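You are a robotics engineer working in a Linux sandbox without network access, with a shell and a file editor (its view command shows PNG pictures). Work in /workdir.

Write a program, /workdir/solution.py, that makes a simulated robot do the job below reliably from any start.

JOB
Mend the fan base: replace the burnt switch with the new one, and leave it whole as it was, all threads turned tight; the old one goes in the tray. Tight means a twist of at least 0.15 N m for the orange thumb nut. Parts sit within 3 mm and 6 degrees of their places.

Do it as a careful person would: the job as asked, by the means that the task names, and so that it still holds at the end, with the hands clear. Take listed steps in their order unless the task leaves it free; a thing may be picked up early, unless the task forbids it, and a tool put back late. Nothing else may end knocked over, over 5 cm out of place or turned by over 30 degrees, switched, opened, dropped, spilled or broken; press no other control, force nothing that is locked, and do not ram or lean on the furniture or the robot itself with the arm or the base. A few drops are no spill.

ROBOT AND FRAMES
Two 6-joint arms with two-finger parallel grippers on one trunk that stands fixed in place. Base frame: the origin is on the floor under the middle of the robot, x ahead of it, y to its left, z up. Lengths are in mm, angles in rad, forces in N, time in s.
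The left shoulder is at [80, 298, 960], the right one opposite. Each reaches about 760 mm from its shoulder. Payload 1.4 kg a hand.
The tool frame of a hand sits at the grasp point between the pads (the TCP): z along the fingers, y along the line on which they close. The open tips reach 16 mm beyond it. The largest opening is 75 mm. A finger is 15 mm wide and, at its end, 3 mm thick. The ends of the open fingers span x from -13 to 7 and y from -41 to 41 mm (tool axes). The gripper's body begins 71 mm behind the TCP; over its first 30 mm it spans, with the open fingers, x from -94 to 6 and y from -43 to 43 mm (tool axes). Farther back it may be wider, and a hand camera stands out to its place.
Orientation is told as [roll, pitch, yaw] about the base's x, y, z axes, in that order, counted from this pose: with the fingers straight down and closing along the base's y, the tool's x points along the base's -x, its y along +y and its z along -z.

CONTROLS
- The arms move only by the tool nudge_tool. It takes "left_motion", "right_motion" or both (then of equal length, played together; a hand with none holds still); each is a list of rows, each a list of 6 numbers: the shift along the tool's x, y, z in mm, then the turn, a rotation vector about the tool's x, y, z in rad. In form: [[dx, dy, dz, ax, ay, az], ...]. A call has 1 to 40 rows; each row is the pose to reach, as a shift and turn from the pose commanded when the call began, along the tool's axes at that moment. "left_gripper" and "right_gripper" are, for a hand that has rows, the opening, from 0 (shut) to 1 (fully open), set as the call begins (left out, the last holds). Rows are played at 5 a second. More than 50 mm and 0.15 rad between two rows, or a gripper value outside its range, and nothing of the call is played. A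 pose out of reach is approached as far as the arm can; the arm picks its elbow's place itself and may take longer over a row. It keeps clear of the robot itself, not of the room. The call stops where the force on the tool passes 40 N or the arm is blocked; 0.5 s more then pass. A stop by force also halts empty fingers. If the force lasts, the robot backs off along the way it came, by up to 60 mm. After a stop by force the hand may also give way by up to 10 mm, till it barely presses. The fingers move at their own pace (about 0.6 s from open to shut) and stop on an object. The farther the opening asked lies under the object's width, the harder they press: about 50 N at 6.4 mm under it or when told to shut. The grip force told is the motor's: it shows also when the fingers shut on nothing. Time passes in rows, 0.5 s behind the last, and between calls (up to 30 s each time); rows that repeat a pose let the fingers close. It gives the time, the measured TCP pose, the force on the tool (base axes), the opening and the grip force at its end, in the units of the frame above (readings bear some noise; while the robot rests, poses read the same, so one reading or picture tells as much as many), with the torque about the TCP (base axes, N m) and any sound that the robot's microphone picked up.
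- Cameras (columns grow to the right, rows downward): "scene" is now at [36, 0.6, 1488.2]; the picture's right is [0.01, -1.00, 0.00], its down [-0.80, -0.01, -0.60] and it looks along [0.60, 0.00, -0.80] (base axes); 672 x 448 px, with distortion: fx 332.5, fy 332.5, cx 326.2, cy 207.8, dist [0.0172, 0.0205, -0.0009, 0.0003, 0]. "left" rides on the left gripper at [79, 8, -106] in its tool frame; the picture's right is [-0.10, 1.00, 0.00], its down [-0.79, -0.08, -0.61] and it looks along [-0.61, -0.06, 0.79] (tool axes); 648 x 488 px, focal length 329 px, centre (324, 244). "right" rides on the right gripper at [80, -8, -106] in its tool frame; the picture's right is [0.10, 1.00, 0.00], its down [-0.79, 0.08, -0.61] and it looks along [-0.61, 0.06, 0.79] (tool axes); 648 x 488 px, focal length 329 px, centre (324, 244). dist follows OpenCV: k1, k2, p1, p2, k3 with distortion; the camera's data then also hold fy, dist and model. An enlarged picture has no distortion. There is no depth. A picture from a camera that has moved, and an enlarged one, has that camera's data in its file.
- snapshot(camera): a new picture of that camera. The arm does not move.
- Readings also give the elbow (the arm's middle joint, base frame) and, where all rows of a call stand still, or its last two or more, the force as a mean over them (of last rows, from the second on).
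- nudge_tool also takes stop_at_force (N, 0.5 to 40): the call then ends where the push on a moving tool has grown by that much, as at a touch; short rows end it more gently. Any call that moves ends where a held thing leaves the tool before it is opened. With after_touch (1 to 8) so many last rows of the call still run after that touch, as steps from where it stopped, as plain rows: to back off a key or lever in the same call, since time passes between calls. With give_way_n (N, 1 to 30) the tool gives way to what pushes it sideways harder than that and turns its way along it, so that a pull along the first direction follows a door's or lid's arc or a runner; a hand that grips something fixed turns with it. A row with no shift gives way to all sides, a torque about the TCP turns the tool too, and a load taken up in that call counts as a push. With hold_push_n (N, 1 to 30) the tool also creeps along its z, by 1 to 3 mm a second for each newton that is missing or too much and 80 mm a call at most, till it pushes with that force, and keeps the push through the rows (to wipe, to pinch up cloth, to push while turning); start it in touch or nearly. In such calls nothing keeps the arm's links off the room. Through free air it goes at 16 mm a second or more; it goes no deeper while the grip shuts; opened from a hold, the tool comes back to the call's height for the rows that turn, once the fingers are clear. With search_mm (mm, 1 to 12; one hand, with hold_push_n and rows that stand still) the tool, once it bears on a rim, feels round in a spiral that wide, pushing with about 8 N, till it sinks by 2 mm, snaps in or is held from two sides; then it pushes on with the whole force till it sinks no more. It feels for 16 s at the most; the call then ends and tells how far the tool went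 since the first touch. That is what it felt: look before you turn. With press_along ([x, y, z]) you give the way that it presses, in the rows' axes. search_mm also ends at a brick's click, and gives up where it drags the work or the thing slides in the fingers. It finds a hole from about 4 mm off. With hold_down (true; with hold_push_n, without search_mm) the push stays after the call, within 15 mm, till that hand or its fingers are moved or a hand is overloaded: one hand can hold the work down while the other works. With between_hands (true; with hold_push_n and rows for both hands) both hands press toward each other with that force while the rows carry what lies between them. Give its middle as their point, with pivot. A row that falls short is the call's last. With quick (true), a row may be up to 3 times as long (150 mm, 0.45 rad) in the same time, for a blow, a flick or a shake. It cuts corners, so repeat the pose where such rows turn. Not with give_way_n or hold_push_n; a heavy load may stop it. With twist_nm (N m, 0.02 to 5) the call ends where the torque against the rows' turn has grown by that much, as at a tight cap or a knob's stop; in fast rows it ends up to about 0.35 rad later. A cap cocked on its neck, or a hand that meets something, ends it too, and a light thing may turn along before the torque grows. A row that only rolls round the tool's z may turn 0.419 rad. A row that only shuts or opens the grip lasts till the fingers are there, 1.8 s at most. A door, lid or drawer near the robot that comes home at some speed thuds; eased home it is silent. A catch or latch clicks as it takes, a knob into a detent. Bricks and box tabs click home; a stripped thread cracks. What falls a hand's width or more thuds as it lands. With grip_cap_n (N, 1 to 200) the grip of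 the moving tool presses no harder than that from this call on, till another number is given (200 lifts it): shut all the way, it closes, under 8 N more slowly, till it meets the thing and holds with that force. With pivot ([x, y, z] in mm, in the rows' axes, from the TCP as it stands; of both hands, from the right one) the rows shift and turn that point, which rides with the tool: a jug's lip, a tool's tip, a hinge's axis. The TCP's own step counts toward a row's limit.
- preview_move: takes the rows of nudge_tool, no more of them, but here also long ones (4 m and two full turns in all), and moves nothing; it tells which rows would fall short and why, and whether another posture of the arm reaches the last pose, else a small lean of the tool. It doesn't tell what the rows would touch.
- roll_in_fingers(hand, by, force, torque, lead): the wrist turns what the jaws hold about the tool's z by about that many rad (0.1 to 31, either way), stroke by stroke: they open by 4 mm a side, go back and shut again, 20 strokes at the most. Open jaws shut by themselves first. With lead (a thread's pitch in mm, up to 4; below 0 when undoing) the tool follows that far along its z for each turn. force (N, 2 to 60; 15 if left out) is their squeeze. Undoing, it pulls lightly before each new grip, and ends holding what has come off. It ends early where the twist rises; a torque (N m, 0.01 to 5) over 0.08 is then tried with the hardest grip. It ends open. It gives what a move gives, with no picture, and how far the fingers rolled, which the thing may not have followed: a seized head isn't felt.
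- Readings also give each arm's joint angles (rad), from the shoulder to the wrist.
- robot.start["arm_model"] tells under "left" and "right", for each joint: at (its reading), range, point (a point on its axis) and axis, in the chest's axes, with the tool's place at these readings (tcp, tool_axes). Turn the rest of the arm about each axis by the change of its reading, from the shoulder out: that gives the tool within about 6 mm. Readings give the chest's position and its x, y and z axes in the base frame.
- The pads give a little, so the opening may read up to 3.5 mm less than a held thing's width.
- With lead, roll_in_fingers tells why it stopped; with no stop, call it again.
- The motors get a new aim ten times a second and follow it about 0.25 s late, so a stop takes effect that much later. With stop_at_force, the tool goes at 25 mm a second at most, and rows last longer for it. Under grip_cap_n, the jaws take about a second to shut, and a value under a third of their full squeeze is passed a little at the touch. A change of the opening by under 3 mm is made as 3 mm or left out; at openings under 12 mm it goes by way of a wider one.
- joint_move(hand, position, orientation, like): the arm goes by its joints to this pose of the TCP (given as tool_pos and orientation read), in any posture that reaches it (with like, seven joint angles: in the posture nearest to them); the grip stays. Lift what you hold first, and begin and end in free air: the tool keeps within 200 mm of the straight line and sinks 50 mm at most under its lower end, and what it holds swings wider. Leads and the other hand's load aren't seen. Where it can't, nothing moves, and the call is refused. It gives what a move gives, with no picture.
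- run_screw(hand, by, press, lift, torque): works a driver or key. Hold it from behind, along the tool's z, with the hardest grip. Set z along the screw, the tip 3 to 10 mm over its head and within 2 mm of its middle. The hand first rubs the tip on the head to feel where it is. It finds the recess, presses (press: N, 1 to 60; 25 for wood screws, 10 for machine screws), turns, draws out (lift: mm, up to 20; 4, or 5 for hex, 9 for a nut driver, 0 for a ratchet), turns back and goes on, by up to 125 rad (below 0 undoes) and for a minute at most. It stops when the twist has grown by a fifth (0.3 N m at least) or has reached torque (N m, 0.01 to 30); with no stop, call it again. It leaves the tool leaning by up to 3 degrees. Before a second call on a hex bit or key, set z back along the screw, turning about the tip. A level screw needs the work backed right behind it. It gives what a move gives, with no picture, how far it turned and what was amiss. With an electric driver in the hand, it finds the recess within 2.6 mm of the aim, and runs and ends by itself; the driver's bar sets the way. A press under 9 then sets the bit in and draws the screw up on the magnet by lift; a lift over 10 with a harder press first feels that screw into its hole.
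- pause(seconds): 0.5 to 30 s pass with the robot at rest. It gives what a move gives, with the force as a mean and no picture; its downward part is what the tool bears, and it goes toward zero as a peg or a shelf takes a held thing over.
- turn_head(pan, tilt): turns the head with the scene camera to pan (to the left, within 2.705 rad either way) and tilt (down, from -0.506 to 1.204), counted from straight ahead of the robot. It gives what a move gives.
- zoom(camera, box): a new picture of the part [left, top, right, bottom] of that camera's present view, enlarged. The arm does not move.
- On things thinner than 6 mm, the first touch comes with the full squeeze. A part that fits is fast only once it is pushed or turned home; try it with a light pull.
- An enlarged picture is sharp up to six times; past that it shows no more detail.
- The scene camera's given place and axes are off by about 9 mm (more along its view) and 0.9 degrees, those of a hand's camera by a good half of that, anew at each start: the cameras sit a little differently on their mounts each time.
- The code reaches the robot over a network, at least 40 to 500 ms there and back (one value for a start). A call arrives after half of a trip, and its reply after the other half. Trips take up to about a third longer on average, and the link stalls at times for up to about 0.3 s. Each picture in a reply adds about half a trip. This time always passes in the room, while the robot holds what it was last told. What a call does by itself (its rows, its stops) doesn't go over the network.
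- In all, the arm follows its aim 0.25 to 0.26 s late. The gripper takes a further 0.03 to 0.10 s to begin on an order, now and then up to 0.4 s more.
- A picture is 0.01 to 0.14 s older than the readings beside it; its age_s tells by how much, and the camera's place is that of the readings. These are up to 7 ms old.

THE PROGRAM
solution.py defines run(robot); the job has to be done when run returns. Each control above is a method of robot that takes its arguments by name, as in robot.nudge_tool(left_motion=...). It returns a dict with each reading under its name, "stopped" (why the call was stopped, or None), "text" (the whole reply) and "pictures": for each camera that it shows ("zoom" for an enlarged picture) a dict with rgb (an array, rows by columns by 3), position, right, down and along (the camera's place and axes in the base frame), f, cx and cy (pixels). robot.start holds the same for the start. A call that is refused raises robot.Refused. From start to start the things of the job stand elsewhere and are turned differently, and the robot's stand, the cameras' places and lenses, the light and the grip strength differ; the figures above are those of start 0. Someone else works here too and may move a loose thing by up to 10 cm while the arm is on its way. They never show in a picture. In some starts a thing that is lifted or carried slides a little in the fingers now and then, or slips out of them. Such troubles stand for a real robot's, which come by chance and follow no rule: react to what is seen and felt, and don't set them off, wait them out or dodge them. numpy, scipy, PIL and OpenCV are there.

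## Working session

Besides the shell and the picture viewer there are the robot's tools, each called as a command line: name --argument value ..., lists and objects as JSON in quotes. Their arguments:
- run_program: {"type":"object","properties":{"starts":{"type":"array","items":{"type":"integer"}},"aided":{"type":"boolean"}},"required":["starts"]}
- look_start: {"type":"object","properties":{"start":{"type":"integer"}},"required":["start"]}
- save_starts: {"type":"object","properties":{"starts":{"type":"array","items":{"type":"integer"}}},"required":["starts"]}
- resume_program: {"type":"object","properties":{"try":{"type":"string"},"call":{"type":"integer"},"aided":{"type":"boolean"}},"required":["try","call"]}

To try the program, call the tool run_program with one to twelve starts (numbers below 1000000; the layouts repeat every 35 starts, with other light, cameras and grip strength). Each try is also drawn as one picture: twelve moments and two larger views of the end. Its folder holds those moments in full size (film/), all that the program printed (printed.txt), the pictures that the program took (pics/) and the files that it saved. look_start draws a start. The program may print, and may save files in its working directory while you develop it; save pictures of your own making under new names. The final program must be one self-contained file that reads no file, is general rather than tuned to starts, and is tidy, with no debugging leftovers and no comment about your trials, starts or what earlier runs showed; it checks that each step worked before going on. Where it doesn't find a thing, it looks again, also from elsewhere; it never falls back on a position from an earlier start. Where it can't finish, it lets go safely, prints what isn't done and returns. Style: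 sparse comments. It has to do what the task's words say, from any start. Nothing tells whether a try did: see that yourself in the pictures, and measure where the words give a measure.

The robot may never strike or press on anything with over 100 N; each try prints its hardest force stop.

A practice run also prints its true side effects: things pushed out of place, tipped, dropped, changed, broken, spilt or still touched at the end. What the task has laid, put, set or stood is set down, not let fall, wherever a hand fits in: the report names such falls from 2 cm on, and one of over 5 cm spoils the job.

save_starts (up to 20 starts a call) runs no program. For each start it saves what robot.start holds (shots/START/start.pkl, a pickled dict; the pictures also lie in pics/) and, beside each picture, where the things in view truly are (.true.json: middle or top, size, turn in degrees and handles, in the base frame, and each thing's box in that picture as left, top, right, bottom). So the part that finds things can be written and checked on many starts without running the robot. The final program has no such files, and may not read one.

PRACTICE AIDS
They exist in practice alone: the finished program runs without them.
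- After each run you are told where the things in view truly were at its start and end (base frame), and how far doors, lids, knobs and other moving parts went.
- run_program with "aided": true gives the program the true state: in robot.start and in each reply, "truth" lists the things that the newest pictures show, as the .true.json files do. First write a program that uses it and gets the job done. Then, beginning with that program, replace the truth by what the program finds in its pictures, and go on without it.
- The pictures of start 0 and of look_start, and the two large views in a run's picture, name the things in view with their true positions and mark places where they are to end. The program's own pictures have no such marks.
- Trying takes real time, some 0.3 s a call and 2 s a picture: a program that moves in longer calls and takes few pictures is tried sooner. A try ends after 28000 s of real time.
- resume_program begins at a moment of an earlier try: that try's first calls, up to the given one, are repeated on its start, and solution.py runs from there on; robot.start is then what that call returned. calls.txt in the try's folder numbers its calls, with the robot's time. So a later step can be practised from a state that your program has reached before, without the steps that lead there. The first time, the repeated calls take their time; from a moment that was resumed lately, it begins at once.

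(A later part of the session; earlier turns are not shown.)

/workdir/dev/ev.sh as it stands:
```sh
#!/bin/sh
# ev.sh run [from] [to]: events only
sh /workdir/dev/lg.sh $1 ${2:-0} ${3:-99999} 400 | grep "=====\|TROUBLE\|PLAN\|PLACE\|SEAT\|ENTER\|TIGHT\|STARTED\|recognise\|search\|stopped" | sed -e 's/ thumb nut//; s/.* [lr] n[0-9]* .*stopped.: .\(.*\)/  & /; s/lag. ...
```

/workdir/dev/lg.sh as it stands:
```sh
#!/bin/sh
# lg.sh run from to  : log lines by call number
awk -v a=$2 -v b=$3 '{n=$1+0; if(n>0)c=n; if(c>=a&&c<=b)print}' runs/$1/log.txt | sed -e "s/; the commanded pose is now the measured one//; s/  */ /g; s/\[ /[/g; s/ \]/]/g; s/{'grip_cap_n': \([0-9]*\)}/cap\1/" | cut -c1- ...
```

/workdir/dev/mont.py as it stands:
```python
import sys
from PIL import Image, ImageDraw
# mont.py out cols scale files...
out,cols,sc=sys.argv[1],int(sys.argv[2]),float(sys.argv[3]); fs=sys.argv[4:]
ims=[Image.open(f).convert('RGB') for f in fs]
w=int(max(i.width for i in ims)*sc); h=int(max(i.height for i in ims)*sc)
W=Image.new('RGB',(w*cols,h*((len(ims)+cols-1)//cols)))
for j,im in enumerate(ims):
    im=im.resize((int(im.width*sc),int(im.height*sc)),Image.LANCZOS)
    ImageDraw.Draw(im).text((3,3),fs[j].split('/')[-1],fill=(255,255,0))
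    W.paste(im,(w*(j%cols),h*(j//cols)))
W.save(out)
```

```bash
cd /workdir; sh dev/ev.sh 032_start50 320 420 170 | head -40; echo; sh dev/ev.sh 032_start59 590 660 170 | head -30; echo;  sh dev/ev.sh 032_start41 320 520 170 | head -50
```

```text
 326 PLACE burnt switch [-19.8 -273.8 11.1] tilt 0.0 yaw -96.2 True
===== 6 fit the new switch
 344 PLAN new switch from [-166.4 -12.5 8.2] tilt 90.0 yaw 141.8 left width 36.03032573070328 48.0 roll -8 lean 42 cost 17.02 stops
 359 TROUBLE the fingers missed the new switch
 363 PLAN new switch from [-166.7 -14.5 8.2] tilt 90.0 yaw 141.5 left width 35.47854491060453 48.0 roll 3 lean -28 cost 17.37 stops
 367 PLAN new switch from [-167.5 -7.5 8.2] tilt 90.0 yaw 155.3 left width 34.0 42.0 roll -7 lean -30 cost 13.7 stops
 381 TROUBLE the left hand has met something on its way down
 386 PLAN new switch from [-168.7 -7. 8.2] tilt 90.0 yaw 155.2 left width 34.0 42.0 roll 0 lean 50 cost 13.23 stops
 405 PLACE new switch [179.1 201.4 7.1] tilt 7.5 yaw 14.4 False

 596 ENTER near [-56.1 67.3 88.] tilt 2.5 yaw 64.4 7.965056649849544
 605 FELT [1.2, -2.0, -4.5] stopped in row 4 (left hand): it sank and bears again, or is held from two sides
 607 ENTER near [-56.2 65.7 88.2] tilt 1.1 yaw 62.7 8.152053104696051
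   615 1124 l n2 [-53.7 78.9 124.7] ST 'stopped in row 2 (left hand): the held thing left the tool', 'stopped in row 2 (left hand)': 'the held thing left the tool; the co
 616 TROUBLE the left arm: stopped in row 2 (left hand): the held thing left the tool
 623 recognise near 0.68 0.76 [-56. 67.2 89.8] tilt 1.0 yaw -2.5 TRUE [-56. 68. 94.] t0 err [-0.1 -0.9 3.]

===== 6 fit the new switch
 324 PLAN new switch from [-86.4 -151.4 9.6] tilt 89.7 yaw 126.0 right width 23.3 37.3 roll 0 lean 42 cost 10.73 stops
 329 PLAN new switch from [-93. -147.9 10.9] tilt 90.1 yaw 127.9 right width 23.3 37.3 roll 0 lean 38 cost 10.35 stops
 349 TROUBLE the right hand has met something on its way down
 358 PLAN new switch from [-90. -148.4 10.] tilt 90.0 yaw 127.0 right width 34.0 48.0 roll 17 lean 19 cost 11.51 stops
 371 recognise new switch 0.78 0.85 [-83.3 -157.9 9.3] tilt 88.8 yaw -153.8 TRUE [-82. -158. 17.] t90 err [2.8 2. -1.5]
 371 PLAN new switch from [-85.3 -159.1 11.] tilt 90.0 yaw -153.8 right width 23.3 37.3 roll 0 lean 45 cost 13.74 stops
 387 TROUBLE the right hand has met something on its way down
 397 PLAN new switch from [-89.8 -154.5 11.] tilt 90.0 yaw -151.0 right width 23.3 37.3 roll 0 lean 45 cost 14.55 stops
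 419 TROUBLE the fingers missed the new switch
 429 PLAN new switch from [-89.8 -154.7 11.] tilt 90.0 yaw -150.5 right width 27.151512936018293 37.3 roll 10 lean 46 cost 14.85 stops
 432 PLAN new switch from [-82.3 -153.3 11.] tilt 90.0 yaw -147.8 right width 26.83730508511182 37.3 roll 8 lean 42 cost 16.49 stops
 447 TROUBLE the right hand has met something on its way down
 458 PLAN new switch from [-82.6 -152.5 11.] tilt 90.0 yaw -147.2 right width 23.3 37.3 roll 0 lean 45 cost 16.76 stops
 488 PLACE new switch [-61.5 -379.1 7.1] tilt 90.0 yaw -79.9 False
 506 PLAN new switch from [-61.5 -379.4 8.2] tilt 90.0 yaw -85.6 right width 34.0 48.0 roll 0 lean 50 cost 5.62 stops
```

```bash
cd /workdir; sh dev/lg.sh 032_start50 344 405 150 | grep -v "likeness" | head -75
```

```text
 344 sight burnt switch 0.62 93 change [0.4 -2. 1.7] [0.08 0.51 0.23]
 344 LOCATED burnt switch [-17.1 -275. 11.1] tilt 0.6 yaw -96.8
CHECKPOINT 6 call 344
===== 6 fit the new switch
 344 PLAN new switch from [-166.4 -12.5 8.2] tilt 90.0 yaw 141.8 left width 36.03032573070328 48.0 roll -8 lean 42 cost 17.02 stops
 345 810 r n29 [-128. -617.8 299.8] lag [2. -1.6 1.1] [-0.1 -0.5 0.6] F [-0.4 0.2 -0.4] M [0.02 -0.06 0.01] w 30.1 
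 346 817 l n33 g48 [-165.1 3.4 56.7] lag [0.2 2.2 2.] [0.8 0.4 0.4] F [0. 0. 1.2] M [0.05 0.04 0.01] w 47.7 
 347 sight fan base 0.88 105 change [3.7 -1.2 1.1] [-0.04 -0.56 -0.06]
 348 sight new switch 0.87 137 change [0.5 1.8 1.1] [-0.12 -0.03 0.3]
 348 LOCATED new switch [-166.6 -14.3 8.2] tilt 90.0 yaw 141.5
 349 820 l n2 [-165.8 1.4 43.3] lag [-0.3 2. 1.5] [0.4 -0.2 0.2] F [0.3 1.1 0.5] M [0.05 0.01 -0.03] w 47.7 
 350 822 l n1 [-165.4 0.7 40.1] lag [-0.1 2.8 1.3] [0.5 -0.1 -0.1] F [-0.1 1.1 0.4] M [0.03 -0.01 -0.02] w 47.7 
 351 823 l n1 [-164.5 -0.4 35.9] lag [0.9 2.6 0.9] [0.4 -0.3 -0.] F [0.9 -0.1 0.7] M [0.06 -0.02 -0.03] w 47.7 
 352 824 l n1 [-165.6 -0.4 32.6] lag [0.5 2.8 0.7] [0.4 -0.3 -0.1] F [-0.1 0.8 1.1] M [0.03 -0.01 0.] w 47.7 
 353 sight fan base 0.53 24 change [-0.3 0.2 -0.1] [0.02 0.03 -0.04]
 354 sight new switch 0.78 138 change [0.3 0.4 -0.2] [0. -0.11 0.]
 354 LOCATED new switch [-166.7 -14.5 8.2] tilt 90.0 yaw 141.5
 355 827 l n2 [-165. -0.9 32.3] lag [1.2 2.5 0.4] [0.2 -0.5 -0.2] F [0.3 1.1 1.3] M [0.03 -0.02 -0.01] w 47.7 
 356 828 l n1 [-165.2 -0.7 29.9] lag [1.4 2.7 1.5] [0.3 -0.3 -0.1] F [1.1 0.3 1.3] M [0.07 0. -0.01] w 47.7 
 357 829 l n1 [-166. -0.9 25.1] lag [0.9 2.6 0.6] [0.3 -0.3 -0.2] F [-0.2 0.6 0.] M [0.02 -0.04 -0.03] w 47.7 
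 358 830 l n1 [-166.2 -1.5 22.4] lag [0.6 2. 0.9] [0.3 -0.3 -0.1] F [0.1 0.9 0.8] M [0.03 0.02 -0.04] w 47.7 
 359 833 l n2 g0 [-165.6 -3.8 22.5] lag [1.2 -0.3 1.] [-0.1 -0.3 -0.2] F [-0.6 0.6 0.8] M [0. -0.03 0.] w 22.0 cap40 
 359 TROUBLE the fingers missed the new switch
 360 835 l n2 g32 [-164.9 -3.2 22.6] lag [1.9 0.3 1.1] [-0. -0.2 -0.1] F [-1.1 -0.1 0.8] M [0.01 -0.09 0.] w 31.9 
 361 836 l n1 [-164.9 -3.5 25.1] lag [1.9 0. -1.3] [0.1 -0.1 -0.2] F [-0.5 0.2 -0.9] M [0. -0.03 0.01] w 31.9 
 362 837 l n1 [-165. -3.2 29.] lag [1.8 0.3 -0.4] [0.1 -0.1 -0.1] F [-0.3 0.1 -1.] M [0.02 0. 0.02] w 31.9 
 363 839 l n4 [-164.3 -4.8 46.6] lag [1.8 1. -1.6] [-0. -0.1 -0.3] F [-0.2 -0.1 -2.5] M [0.05 -0.05 -0.02] w 31.9 
 363 PLAN new switch from [-166.7 -14.5 8.2] tilt 90.0 yaw 141.5 left width 35.47854491060453 48.0 roll 3 lean -28 cost 17.37 stops
 364 854 l n40 g48 [-169.9 2.1 58.7] lag [-6.1 0.5 2.9] [-0.3 1.1 -0.4] F [0.6 0.3 0.3] M [-0.03 0.02 -0.02] w 47.9 
 365 855 l n1 g48 [-168. 1.3 57.7] lag [-4.2 -0.4 1.8] [-0.5 0.6 -0.4] F [-0.6 0.4 1.3] M [0.01 -0.03 0.02] w 47.9 
 366 sight fan base 0.8 78 change [-0.6 -0.4 -0.4] [-0.14 0.04 0.06]
 367 sight new switch 0.55 68 change [2.9 -7.5 1.] [-0.03 0.02 -13.76]
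 367 LOCATED new switch [-167.5 -7.5 8.2] tilt 90.0 yaw 155.3
 367 PLAN new switch from [-167.5 -7.5 8.2] tilt 90.0 yaw 155.3 left width 34.0 42.0 roll -7 lean -30 cost 13.7 stops
 368 866 l n12 g42 [-166.8 13. 55.9] lag [0.9 2.4 0.4] [0.8 0.6 0.5] F [-0.3 -1.6 0.5] M [0.04 0.02 0.02] w 41.8 
 369 sight fan base 0.83 124 change [-1.2 -0.1 -0.4] [0.03 0.16 -0.27]
 370 sight new switch 0.69 93 change [0.5 -0.3 0.9] [-0.08 0.06 0.03]
 370 LOCATED new switch [-168. -7.3 8.2] tilt 90.0 yaw 155.3
 371 869 l n2 [-166.9 11.9 43.1] lag [1.3 1.2 0.7] [0.7 0.6 0.4] F [-0.6 -0.5 1.1] M [0.04 0.03 -0.01] w 41.8 
 372 870 l n1 [-167.7 10.7 40.] lag [1.5 0.8 0.5] [0.6 0.4 -0.1] F [-0.6 0.4 0.5] M [0.02 0. 0.02] w 41.8 
 373 871 l n1 [-168.9 11.4 36.8] lag [0.7 1.5 0.6] [0.6 0.5 -0.1] F [-0.2 1. 1.1] M [0.03 0.04 0.02] w 41.8 
 374 873 l n1 [-169. 10.9 33.9] lag [0.2 1.4 0.8] [0.6 0.5 -0.2] F [0.3 1.3 1.3] M [0.02 0.03 0.02] w 41.8 
 375 sight fan base 0.75 59 change [0.3 1.2 -0.5] [0.06 0. 0.16]
 376 sight new switch 0.75 101 change [0.8 -0.3 0.4] [-0.11 0.03 0.07]
 376 LOCATED new switch [-168.7 -7. 8.2] tilt 90.0 yaw 155.2
 377 876 l n2 [-170.3 11.6 33.] lag [-0.5 1.8 -0.2] [0.4 0.3 -0.2] F [0.8 0.3 -0.6] M [0.03 0.03 0.02] w 41.8 
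 378 877 l n1 [-170.3 11.5 29.3] lag [-1.5 2.1 0.6] [0.4 0.3 -0.3] F [-0.3 1.2 1.1] M [0.04 -0.01 0.02] w 41.8 
 379 878 l n1 [-169.1 11.4 25.2] lag [-1.3 2.3 0.8] [0.6 0.4 -0.1] F [-0.9 1.1 0.9] M [0.02 0.01 -0.01] w 41.8 
 380 879 l n1 [-169.6 11.3 21.9] lag [-1.8 2.3 2.2] [0.1 1. 0.1] F [0.8 7.1 10.7] M [0.2 0.16 -0.19] w 41.8 
 381 880 l n1 [-169.7 11.1 21.8] lag [-2.4 2.2 3.] [0.1 1.2 0.1] F [2.1 13. 16.4] M [0.36 0.24 -0.34] w 41.9 
 381 TROUBLE the left hand has met something on its way down
 382 883 l n2 g52 [-169.9 11.2 22.4] lag [-2.6 2.3 3.6] [-0. 1.5 0.4] F [0.2 0.9 1.2] M [-0.03 0. 0.02] w 51.8 
 383 884 l n1 [-170. 10.4 24.7] lag [-2.7 1.5 0.9] [-0.2 0.9 0.1] F [0.4 1.6 -1.9] M [-0.05 0.02 0.06] w 51.8 
 384 885 l n1 [-170.1 10.2 27.2] lag [-2.8 1.4 0.4] [-0.1 0.9 0.1] F [0.2 0.5 -2.3] M [-0.09 0.01 0.07] w 51.7 
 385 886 l n1 [-170.3 9.7 29.9] lag [-3. 0.9 0.2] [-0.1 0.9 0.1] F [-0.8 0.1 -2.2] M [-0.08 0.07 0.07] w 51.7 
 386 888 l n4 [-171.1 9.4 47.8] lag [-2.5 2. -0.6] [0.3 0.7 0.3] F [0. 0.6 -1.7] M [-0.04 -0.01 0.13] w 51.8 
 386 PLAN new switch from [-168.7 -7. 8.2] tilt 90.0 yaw 155.2 left width 34.0 42.0 roll 0 lean 50 cost 13.23 stops
 387 904 l n40 g42 [-167.2 9.5 107.6] lag [1.5 2.1 -0.3] [0.9 0.5 1.1] F [0.8 -0.8 0.] M [0.02 -0.02 0.04] w 42.1 
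 388 906 l n5 g42 [-169.6 9.9 52.2] lag [-0.8 2.4 -1.1] [0.7 0.4 0.3] F [-1. 0.2 1.1] M [0.03 0.02 0.02] w 42.1 
 389 sight fan base 0.82 49 change [0.1 0.2 -0.7] [0.09 -0.02 -0.13]
 390 sight new switch 0.92 138 change [-0.7 0.5 0.4] [0.01 -0.07 -0.09]
 390 LOCATED new switch [-167.8 -7.5 8.2] tilt 90.0 yaw 155.3
 391 908 l n2 [-169. 8.6 39.6] lag [-1.2 1.8 -0.8] [0.6 0.1 -0.] F [0.2 -0.2 0.7] M [0.02 -0.01 0.04] w 42.1 
 392 910 l n1 [-168.5 7.9 37.] lag [-1.5 2.3 -0.4] [0.6 0.1 -0.2] F [-0.6 0.5 1.] M [0.04 0.01 -0.03] w 42.1 
 393 911 l n1 [-167.7 6.9 35.1] lag [-1.2 2. 0.4] [0.6 -0.2 -0.2] F [-1.2 0.6 0.9] M [0.06 -0.01 -0.01] w 42.1 
 394 912 l n1 [-167.1 6.7 31.4] lag [-0.4 1.8 0.2] [0.6 -0.1 -0.3] F [-1. -0.2 1.1] M [-0.02 0.01 -0.01] w 42.1 
 395 sight fan base 0.78 49 change [0.6 0.2 -0.2] [0.04 0.04 0.11]
 396 sight new switch 0.9 134 change [0.2 0.5 -0.2] [-0.01 -0.13 0.11]
 396 LOCATED new switch [-168. -7.8 8.2] tilt 90.0 yaw 155.2
 397 915 l n2 [-166.4 6.2 31.2] lag [0.4 1.5 -0.1] [0.4 -0.3 -0.2] F [0.4 0.1 0.2] M [0.06 -0.04 0.03] w 42.1 
 398 916 l n1 [-167.7 6.3 29.2] lag [0.3 1.3 1.1] [0.3 -0.4 -0.3] F [0.8 0.1 1.2] M [0.02 -0.02 0.] w 42.1 
 399 917 l n1 [-168.2 6.4 25.] lag [0.1 1.2 0.9] [0.4 -0.3 -0.2] F [0.1 0.8 1.6] M [0. -0.01 -0.02] w 42.1 
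 400 918 l n1 [-167.9 7. 22.] lag [0.3 1.6 1.4] [0.5 -0.2 -0.2] F [-0.4 -0.3 1.9] M [0. -0.02 0.02] w 42.1 
 401 921 l n2 g0 [-166.2 7. 21.6] lag [2. 1.5 1.] [0.4 -0.1 0.] F [-0.8 -0.3 0.9] M [0.04 -0.01 0.] w 32.9 cap40 
 402 922 l n1 [-165.9 7. 24.1] lag [2.3 1.5 -1.5] [0.4 -0.1 0.1] F [0.2 -0.2 -1.2] M [-0.01 -0.04 0.] w 32.9 
```

```bash
cd /workdir; sh dev/lg.sh 032_start41 0 45 150 | grep "recognise\|LOCATED"; sh dev/lg.sh 032_start41 324 372 150 | grep -v "likeness" | head -60; python dev/mont.py /tmp/m.jpg 4 0.6 $(ls runs/032_start41/ov/* | awk -F/ '{n=substr($4,1,4)+0; if (n>324 && n<470) print}' | head -28 | grep -v xx | awk 'NR%2==0' | head -12)
```

```text
 10 recognise new switch 0.83 0.88 [-83. -154. 1.1] tilt 88.5 yaw 126.2 TRUE [-86. -147. 13.] t90 err [5.4 -0. -10.]
 16 recognise new switch 0.75 0.8 [-86.4 -151.4 9.6] tilt 89.7 yaw 126.0 TRUE [-86. -147. 13.] t90 err [2.1 2.6 -1.6]
 324 sight burnt switch 0.74 83 change [0.2 0.9 -1.1] [-0.37 -0.82 -0.09]
 324 LOCATED burnt switch [24.7 -232.7 13.7] tilt 0.2 yaw -18.5
CHECKPOINT 6 call 324
===== 6 fit the new switch
 324 PLAN new switch from [-86.4 -151.4 9.6] tilt 89.7 yaw 126.0 right width 23.3 37.3 roll 0 lean 42 cost 10.73 stops
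 325 692 l n40 [-257.9 318.8 280.1] lag [0.1 2.1 1.] [0.9 -0.4 0.8] F [-1.1 -0.2 -1.2] M [0.04 0.02 0.04] w 30.0 
 326 694 l n5 [-274. 347.9 292.7] lag [-1.3 1.7 1.4] [0.5 -0.1 0.5] F [-1.6 -1.2 -1.5] M [0.06 0.01 0.04] w 30.0 
 327 703 r n40 g37 [-80.7 -158.1 60.9] lag [-0.5 -3. 1.5] [-1. 0.3 -0.6] F [-0.4 -0.8 1.8] M [-0.05 -0.01 -0.02] w 37.1 
 328 sight fan base 0.4 90 change [1.5 -0.6 -1.8] [1.27 -1.22 -0.31]
 329 sight new switch 0.84 129 change [6.9 -3.9 -1.] [-0.58 -0.67 -1.1]
 329 LOCATED new switch [-93. -147.9 10.9] tilt 90.1 yaw 127.9
 329 PLAN new switch from [-93. -147.9 10.9] tilt 90.1 yaw 127.9 right width 23.3 37.3 roll 0 lean 38 cost 10.35 stops
 330 711 r n7 g37 [-86. -153.8 63.9] lag [-0.2 0.5 2.4] [0.8 0. -0.4] F [-3.3 -1.7 0.5] M [0.03 0.04 -0.02] w 37.1 
 331 sight fan base 0.49 91 change [3.1 -1.1 -0.2] [0.03 -0.11 -0.39]
 332 sight new switch 0.75 120 change [-2.8 1. 0.9] [0.04 -0.25 0.4]
 332 LOCATED new switch [-90.5 -148.7 9.9] tilt 90.4 yaw 127.5
 333 712 r n2 [-85.6 -155.7 50.] lag [-2.2 -0.6 2.9] [-0. 0.8 -0.2] F [-2.9 -1.3 1.4] M [0.03 0.04 -0.03] w 37.1 
 334 713 r n1 [-84. -155.3 47.5] lag [-2.3 -0.6 3.4] [-0. 0.7 -0.4] F [-3.9 -1. 0.6] M [0.01 0.04 -0.02] w 37.1 
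 335 714 r n1 [-83.1 -154.6 42.9] lag [-1.9 -0.2 3.9] [-0. 0.6 -0.3] F [-0.9 0. 1.2] M [0.05 0.04 0.] w 37.1 
 336 715 r n1 [-83.4 -154.5 38.7] lag [-2. 0.2 3.7] [-0. 0.6 -0.3] F [-1.8 -0.6 0.3] M [0. 0.04 -0.03] w 37.1 
 337 sight fan base 0.5 30 change [-0.5 0.3 0.3] [0.02 0.03 0.05]
 338 sight new switch 0.7 105 change [-0.7 -0.5 -0.3] [0.14 0.46 0.26]
 338 LOCATED new switch [-90. -148.4 10.] tilt 90.0 yaw 127.0
 339 717 r n2 [-82.6 -154.7 36.1] lag [-1.7 -0.2 1.1] [0.2 0.7 -0.2] F [1.3 -0.3 0.2] M [0.01 0.06 0.] w 37.1 
 340 718 r n1 [-81.8 -154.1 33.8] lag [-0.7 0.4 4.] [0.4 0.5 -0.1] F [0.5 -0.1 2.2] M [0. 0.01 -0.01] w 37.1 
 341 718 r n1 [-83.5 -154.8 27.9] lag [-1.7 0.1 3.9] [0.3 0.5 -0.] F [-0.1 -0.3 1.1] M [0.01 0.03 0.02] w 37.1 
 342 719 r n1 [-83.3 -154.5 26.2] lag [-1.9 0.4 7.7] [0.5 0.7 -0.1] F [-3. -4.7 9.8] M [0.12 -0.23 0.03] w 36.7 
 343 720 r n1 [-83.6 -154.7 25.7] lag [-2.4 0.5 9.8] [0.8 1. -0.2] F [-3.1 -4.1 10.8] M [0.1 -0.22 0.] w 36.7 
 344 721 r n1 [-83.7 -154.6 25.4] lag [-3. 0.5 11.8] [1.2 1.7 -0.3] F [-4.1 -6.6 14.9] M [0.19 -0.34 -0.06] w 36.7 
 345 722 r n2 [-83.7 -154.2 26.9] lag [-3.8 0.9 6.1] [0.8 1.4 -0.1] F [1.6 -2.9 8.6] M [0.17 -0.18 -0.03] w 36.7 
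 346 723 r n1 [-83.4 -154.5 26.1] lag [-4. 1. 8.3] [0.8 1.4 0.] F [-0.1 -2.9 11.2] M [0.15 -0.21 -0.03] w 36.7 
 347 724 r n1 [-83.4 -154.7 25.8] lag [-4.4 1. 9.3] [0.8 1.4 0.] F [-0.6 -3.4 13.5] M [0.14 -0.26 -0.02] w 36.7 
 348 724 r n1 [-83.7 -154.8 25.2] lag [-5. 0.9 11.9] [1. 1.6 -0.1] F [-2.3 -4.9 14.9] M [0.14 -0.34 -0.04] w 36.7 
 349 725 r n1 [-83.6 -154.8 24.7] lag [-5.5 0.9 13.3] [1.1 1.7 -0.2] F [-5.7 -7.1 18.4] M [0.23 -0.43 -0.06] w 36.7 
 349 TROUBLE the right hand has met something on its way down
 350 726 r n2 g47 [-87.5 -156.1 25.1] lag [-9.3 -0.4 14.1] [1.2 3. -0.5] F [-4.6 -7.6 19.2] M [0.26 -0.52 -0.1] w 46.0 
 351 727 r n1 [-87.5 -156.1 26.] lag [-9.3 -0.4 10.] [1.2 3. -0.4] F [-4.9 -7. 13.7] M [0.2 -0.38 0.01] w 46.0 
 352 728 r n1 [-87. -155.8 26.5] lag [-8.8 -0.1 7.5] [1. 3. -0.3] F [-3.9 -5.4 10.9] M [0.2 -0.24 -0.05] w 46.0 
 353 729 r n1 [-87.2 -155.9 27.2] lag [-9. -0.2 5.2] [0.8 2.8 -0.3] F [-3.5 -3.9 7.9] M [0.12 -0.25 -0.01] w 46.0 
 354 730 r n1 [-87. -155.9 27.7] lag [-8.8 -0.2 2.7] [0.7 2.7 -0.2] F [-3.2 -2.7 4.4] M [0.11 -0.13 -0.01] w 46.0 
 355 731 r n1 [-86.6 -156. 28.5] lag [-8.4 -0.3 0.4] [0.5 2.6 -0.2] F [-3.3 -1.8 3.1] M [0.09 -0.05 0.01] w 46.4 
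 356 732 r n1 [-82. -156.8 29.] lag [-3.9 -1.2 -2.5] [-0. 1.3 -0.3] F [2.1 1.1 -1.1] M [0.02 0.03 -0.02] w 46.4 
 357 732 r n1 [-81.3 -156.2 31.1] lag [-3.2 -0.6 -3.5] [0. 1. -0.2] F [0. -0.7 -1.3] M [0.02 0.02 -0.01] w 46.4 
 358 734 r n2 [-77.1 -156.5 37.] lag [-0.9 0.5 -3.5] [0.3 0.3 -0.2] F [0.1 0.6 -0.9] M [0.03 0. -0.01] w 46.4 
 358 PLAN new switch from [-90. -148.4 10.] tilt 90.0 yaw 127.0 right width 34.0 48.0 roll 17 lean 19 cost 11.51 stops
 359 745 r n25 g48 [-88.7 -146.8 64.5] lag [-1.8 -1. 2.8] [0.1 0.4 0.9] F [0.8 -0.4 0.3] M [-0.02 0.03 0.01] w 46.4 
 360 sight fan base 0.73 202 change [-5.8 2.9 2.] [0.1 0.57 0.45]
 361 sight new switch 0.77 107 change [-2.9 3.2 1.2] [-0.83 1.73 0.88]
 361 LOCATED new switch [-85.9 -150.7 8.7] tilt 88.2 yaw 126.3
 362 746 r n2 [-85. -147.6 50.4] lag [-1.7 0.7 2.8] [-0.2 0.5 0.7] F [0.3 0.3 1.3] M [-0.04 0.03 0.03] w 46.4 
 363 747 r n1 [-84. -147.7 47.2] lag [-2. 1.2 2.6] [-0.1 0.3 0.7] F [0. 0.3 0.5] M [-0.04 0.07 -0.02] w 46.4 
 364 748 r n1 [-83.5 -149.3 42.4] lag [-2.1 0.1 2.6] [-0.2 0.5 0.5] F [1.3 -0.3 5.5] M [-0.15 -0.01 0.03] w 46.4 
 365 749 r n1 [-82.1 -150.1 38.1] lag [-0.9 -1.4 1.7] [-0.3 0.1 0.3] F [-1.5 -1.1 1.1] M [-0.05 0.06 0.04] w 46.4 
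 366 750 r n1 [-81.8 -149.5 38.] lag [0.2 -2. 1.6] [-0.3 0. 0.3] F [-1.3 -0.9 0.7] M [0. 0. 0.01] w 46.4 
 367 750 r n1 [-83.6 -147.8 37.8] lag [-0.7 -1.2 1.4] [-0.3 0. 0.5] F [1. 0.7 0.5] M [-0.01 0.02 0.05] w 46.4 
 368 sight fan base 0.52 125 change [-0.2 -1.5 -0.2] [-0.12 -0.01 -0.11]
 369 sight new switch 0.12 19 change [-2.5 0.4 -1.4] [0.47 -1.77 -5.93]
 370 sight fan base 0.55 134 change [-0.2 -0.7 0.] [-0.01 -0.03 0.03]
 371 recognise new switch 0.78 0.85 [-83.3 -157.9 9.3] tilt 88.8 yaw -153.8 TRUE [-82. -158. 17.] t90 err [2.8 2. -1.5]
 371 PLAN new switch from [-85.3 -159.1 11.] tilt 90.0 yaw -153.8 right width 23.3 37.3 roll 0 lean 45 cost 13.74 stops
```

View /tmp/m.jpg

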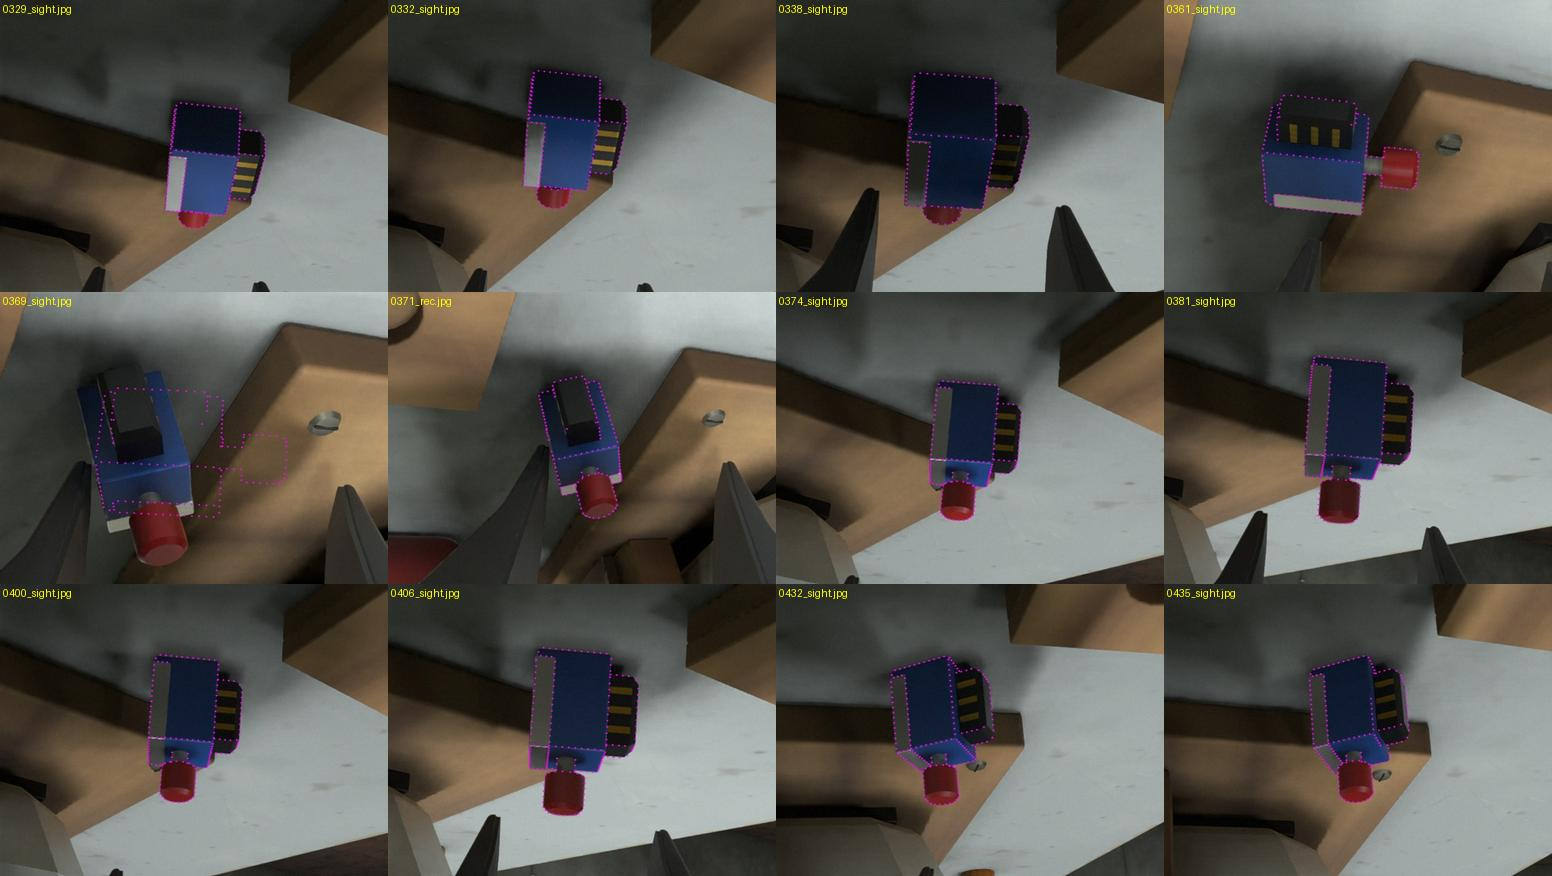

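```bash
cd /workdir/runs/032_start41/ov; python ../../../dev/mont.py /tmp/m.jpg 3 0.8 0328_sight.jpg 0331_sight.jpg 0337_sight.jpg 0360_sight.jpg 0368_sight.jpg 0380_sight.jpg; cd /workdir; sh dev/lg.sh 032_start41 372 490 150 | grep "sight\|LOCA\|PLAN\|TROU\|measure\| g0 "
```

```text
 373 sight fan base 0.52 123 change [5.8 -2.7 -2.6] [-0.04 -0.71 -0.29]
 374 sight new switch 0.77 131 change [4. -5.4 0.2] [0.01 -0.06 -3.49]
 374 LOCATED new switch [-89.4 -155.1 11.] tilt 90.0 yaw -150.4
 380 sight fan base 0.82 27 change [0.7 -1. -0.8] [-0.06 -0.04 -0.08]
 381 sight new switch 0.73 127 change [0.5 -0.7 0.1] [-0.04 0.02 0.58]
 381 LOCATED new switch [-89.8 -154.5 11.] tilt 90.0 yaw -151.0
 387 TROUBLE the right hand has met something on its way down
 397 PLAN new switch from [-89.8 -154.5 11.] tilt 90.0 yaw -151.0 right width 23.3 37.3 roll 0 lean 45 cost 14.55 stops
 399 sight fan base 0.48 115 change [-0.8 0.4 -1.3] [0.03 0.1 0.02]
 400 sight new switch 0.78 114 change [-0.3 0.8 0.3] [0.02 -0.01 -0.91]
 400 LOCATED new switch [-89.4 -155.2 11.] tilt 90.0 yaw -150.0
 405 sight fan base 0.88 29 change [-0.6 0.2 0.7] [0.04 0.02 0.03]
 406 sight new switch 0.73 125 change [0.6 -0.6 0.4] [-0.01 -0.09 0.44]
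 406 LOCATED new switch [-89.8 -154.7 11.] tilt 90.0 yaw -150.5
 419 812 r n2 g0 [-75.2 -152.7 26.8] lag [0.3 10.8 15.4] [4.3 1. -0.5] F [-1.1 -2.3 12.4] M [0.1 -0.12 0.] w 15.6 cap40 
 419 TROUBLE the fingers missed the new switch
 429 PLAN new switch from [-89.8 -154.7 11.] tilt 90.0 yaw -150.5 right width 27.151512936018293 37.3 roll 10 lean 46 cost 14.85 stops
 431 sight fan base 0.5 136 change [-1.7 0.3 -0.5] [-0.07 0.07 0.15]
 432 sight new switch 0.63 112 change [-7.6 -1.1 0.7] [-0.05 -0.04 -2.75]
 432 LOCATED new switch [-82.3 -153.3 11.] tilt 90.0 yaw -147.8
 432 PLAN new switch from [-82.3 -153.3 11.] tilt 90.0 yaw -147.8 right width 26.83730508511182 37.3 roll 8 lean 42 cost 16.49 stops
 434 sight fan base 0.51 157 change [0.8 -0.8 0.] [-0.02 -0.12 -0.14]
 435 sight new switch 0.72 120 change [0.2 -1. 1.1] [-0.01 -0.04 -0.69]
 435 LOCATED new switch [-82.1 -152.4 11.] tilt 90.0 yaw -147.1
 440 sight fan base 0.56 49 change [-0.7 -0.4 -1.1] [-0.06 0.18 0.04]
 441 sight new switch 0.61 112 change [0.8 0.2 0.7] [-0.01 -0.06 0.1]
 441 LOCATED new switch [-82.6 -152.5 11.] tilt 90.0 yaw -147.2
 447 TROUBLE the right hand has met something on its way down
 458 PLAN new switch from [-82.6 -152.5 11.] tilt 90.0 yaw -147.2 right width 23.3 37.3 roll 0 lean 45 cost 16.76 stops
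 460 sight fan base 0.52 124 change [0.3 0.7 -1.4] [0.18 -0.16 0.05]
 461 sight new switch 0.85 146 change [-0.2 2. 0.4] [-0.02 -0.01 0.51]
 461 LOCATED new switch [-82.3 -154.4 11.] tilt 90.0 yaw -147.7
 466 sight fan base 0.73 30 change [-0.6 -0.1 -0.2] [-0.02 0.09 0.01]
 467 sight new switch 0.74 128 change [-0.4 -0.8 0.1] [-0.04 -0.07 -0.13]
 467 LOCATED new switch [-81.9 -153.8 11.] tilt 90.0 yaw -147.6
 480 885 r n2 g0 [-70.6 -160.6 20.2] lag [-2.3 3.6 9.6] [2.1 1. -0.8] F [0.3 -2. 9.5] M [-0.12 -0.08 0.02] w 22.2 cap40 
 488 measure new switch 0.68 86 change [3.3 0.3 -1.7] [-0.1 -1. 0.2] TRUE [-75. -156. 46.] t90 err [-2.4 5. 1.7]
 490 sight fan base 0.0 0 change [0. -0. 0.] [0. -0. 0.]
```

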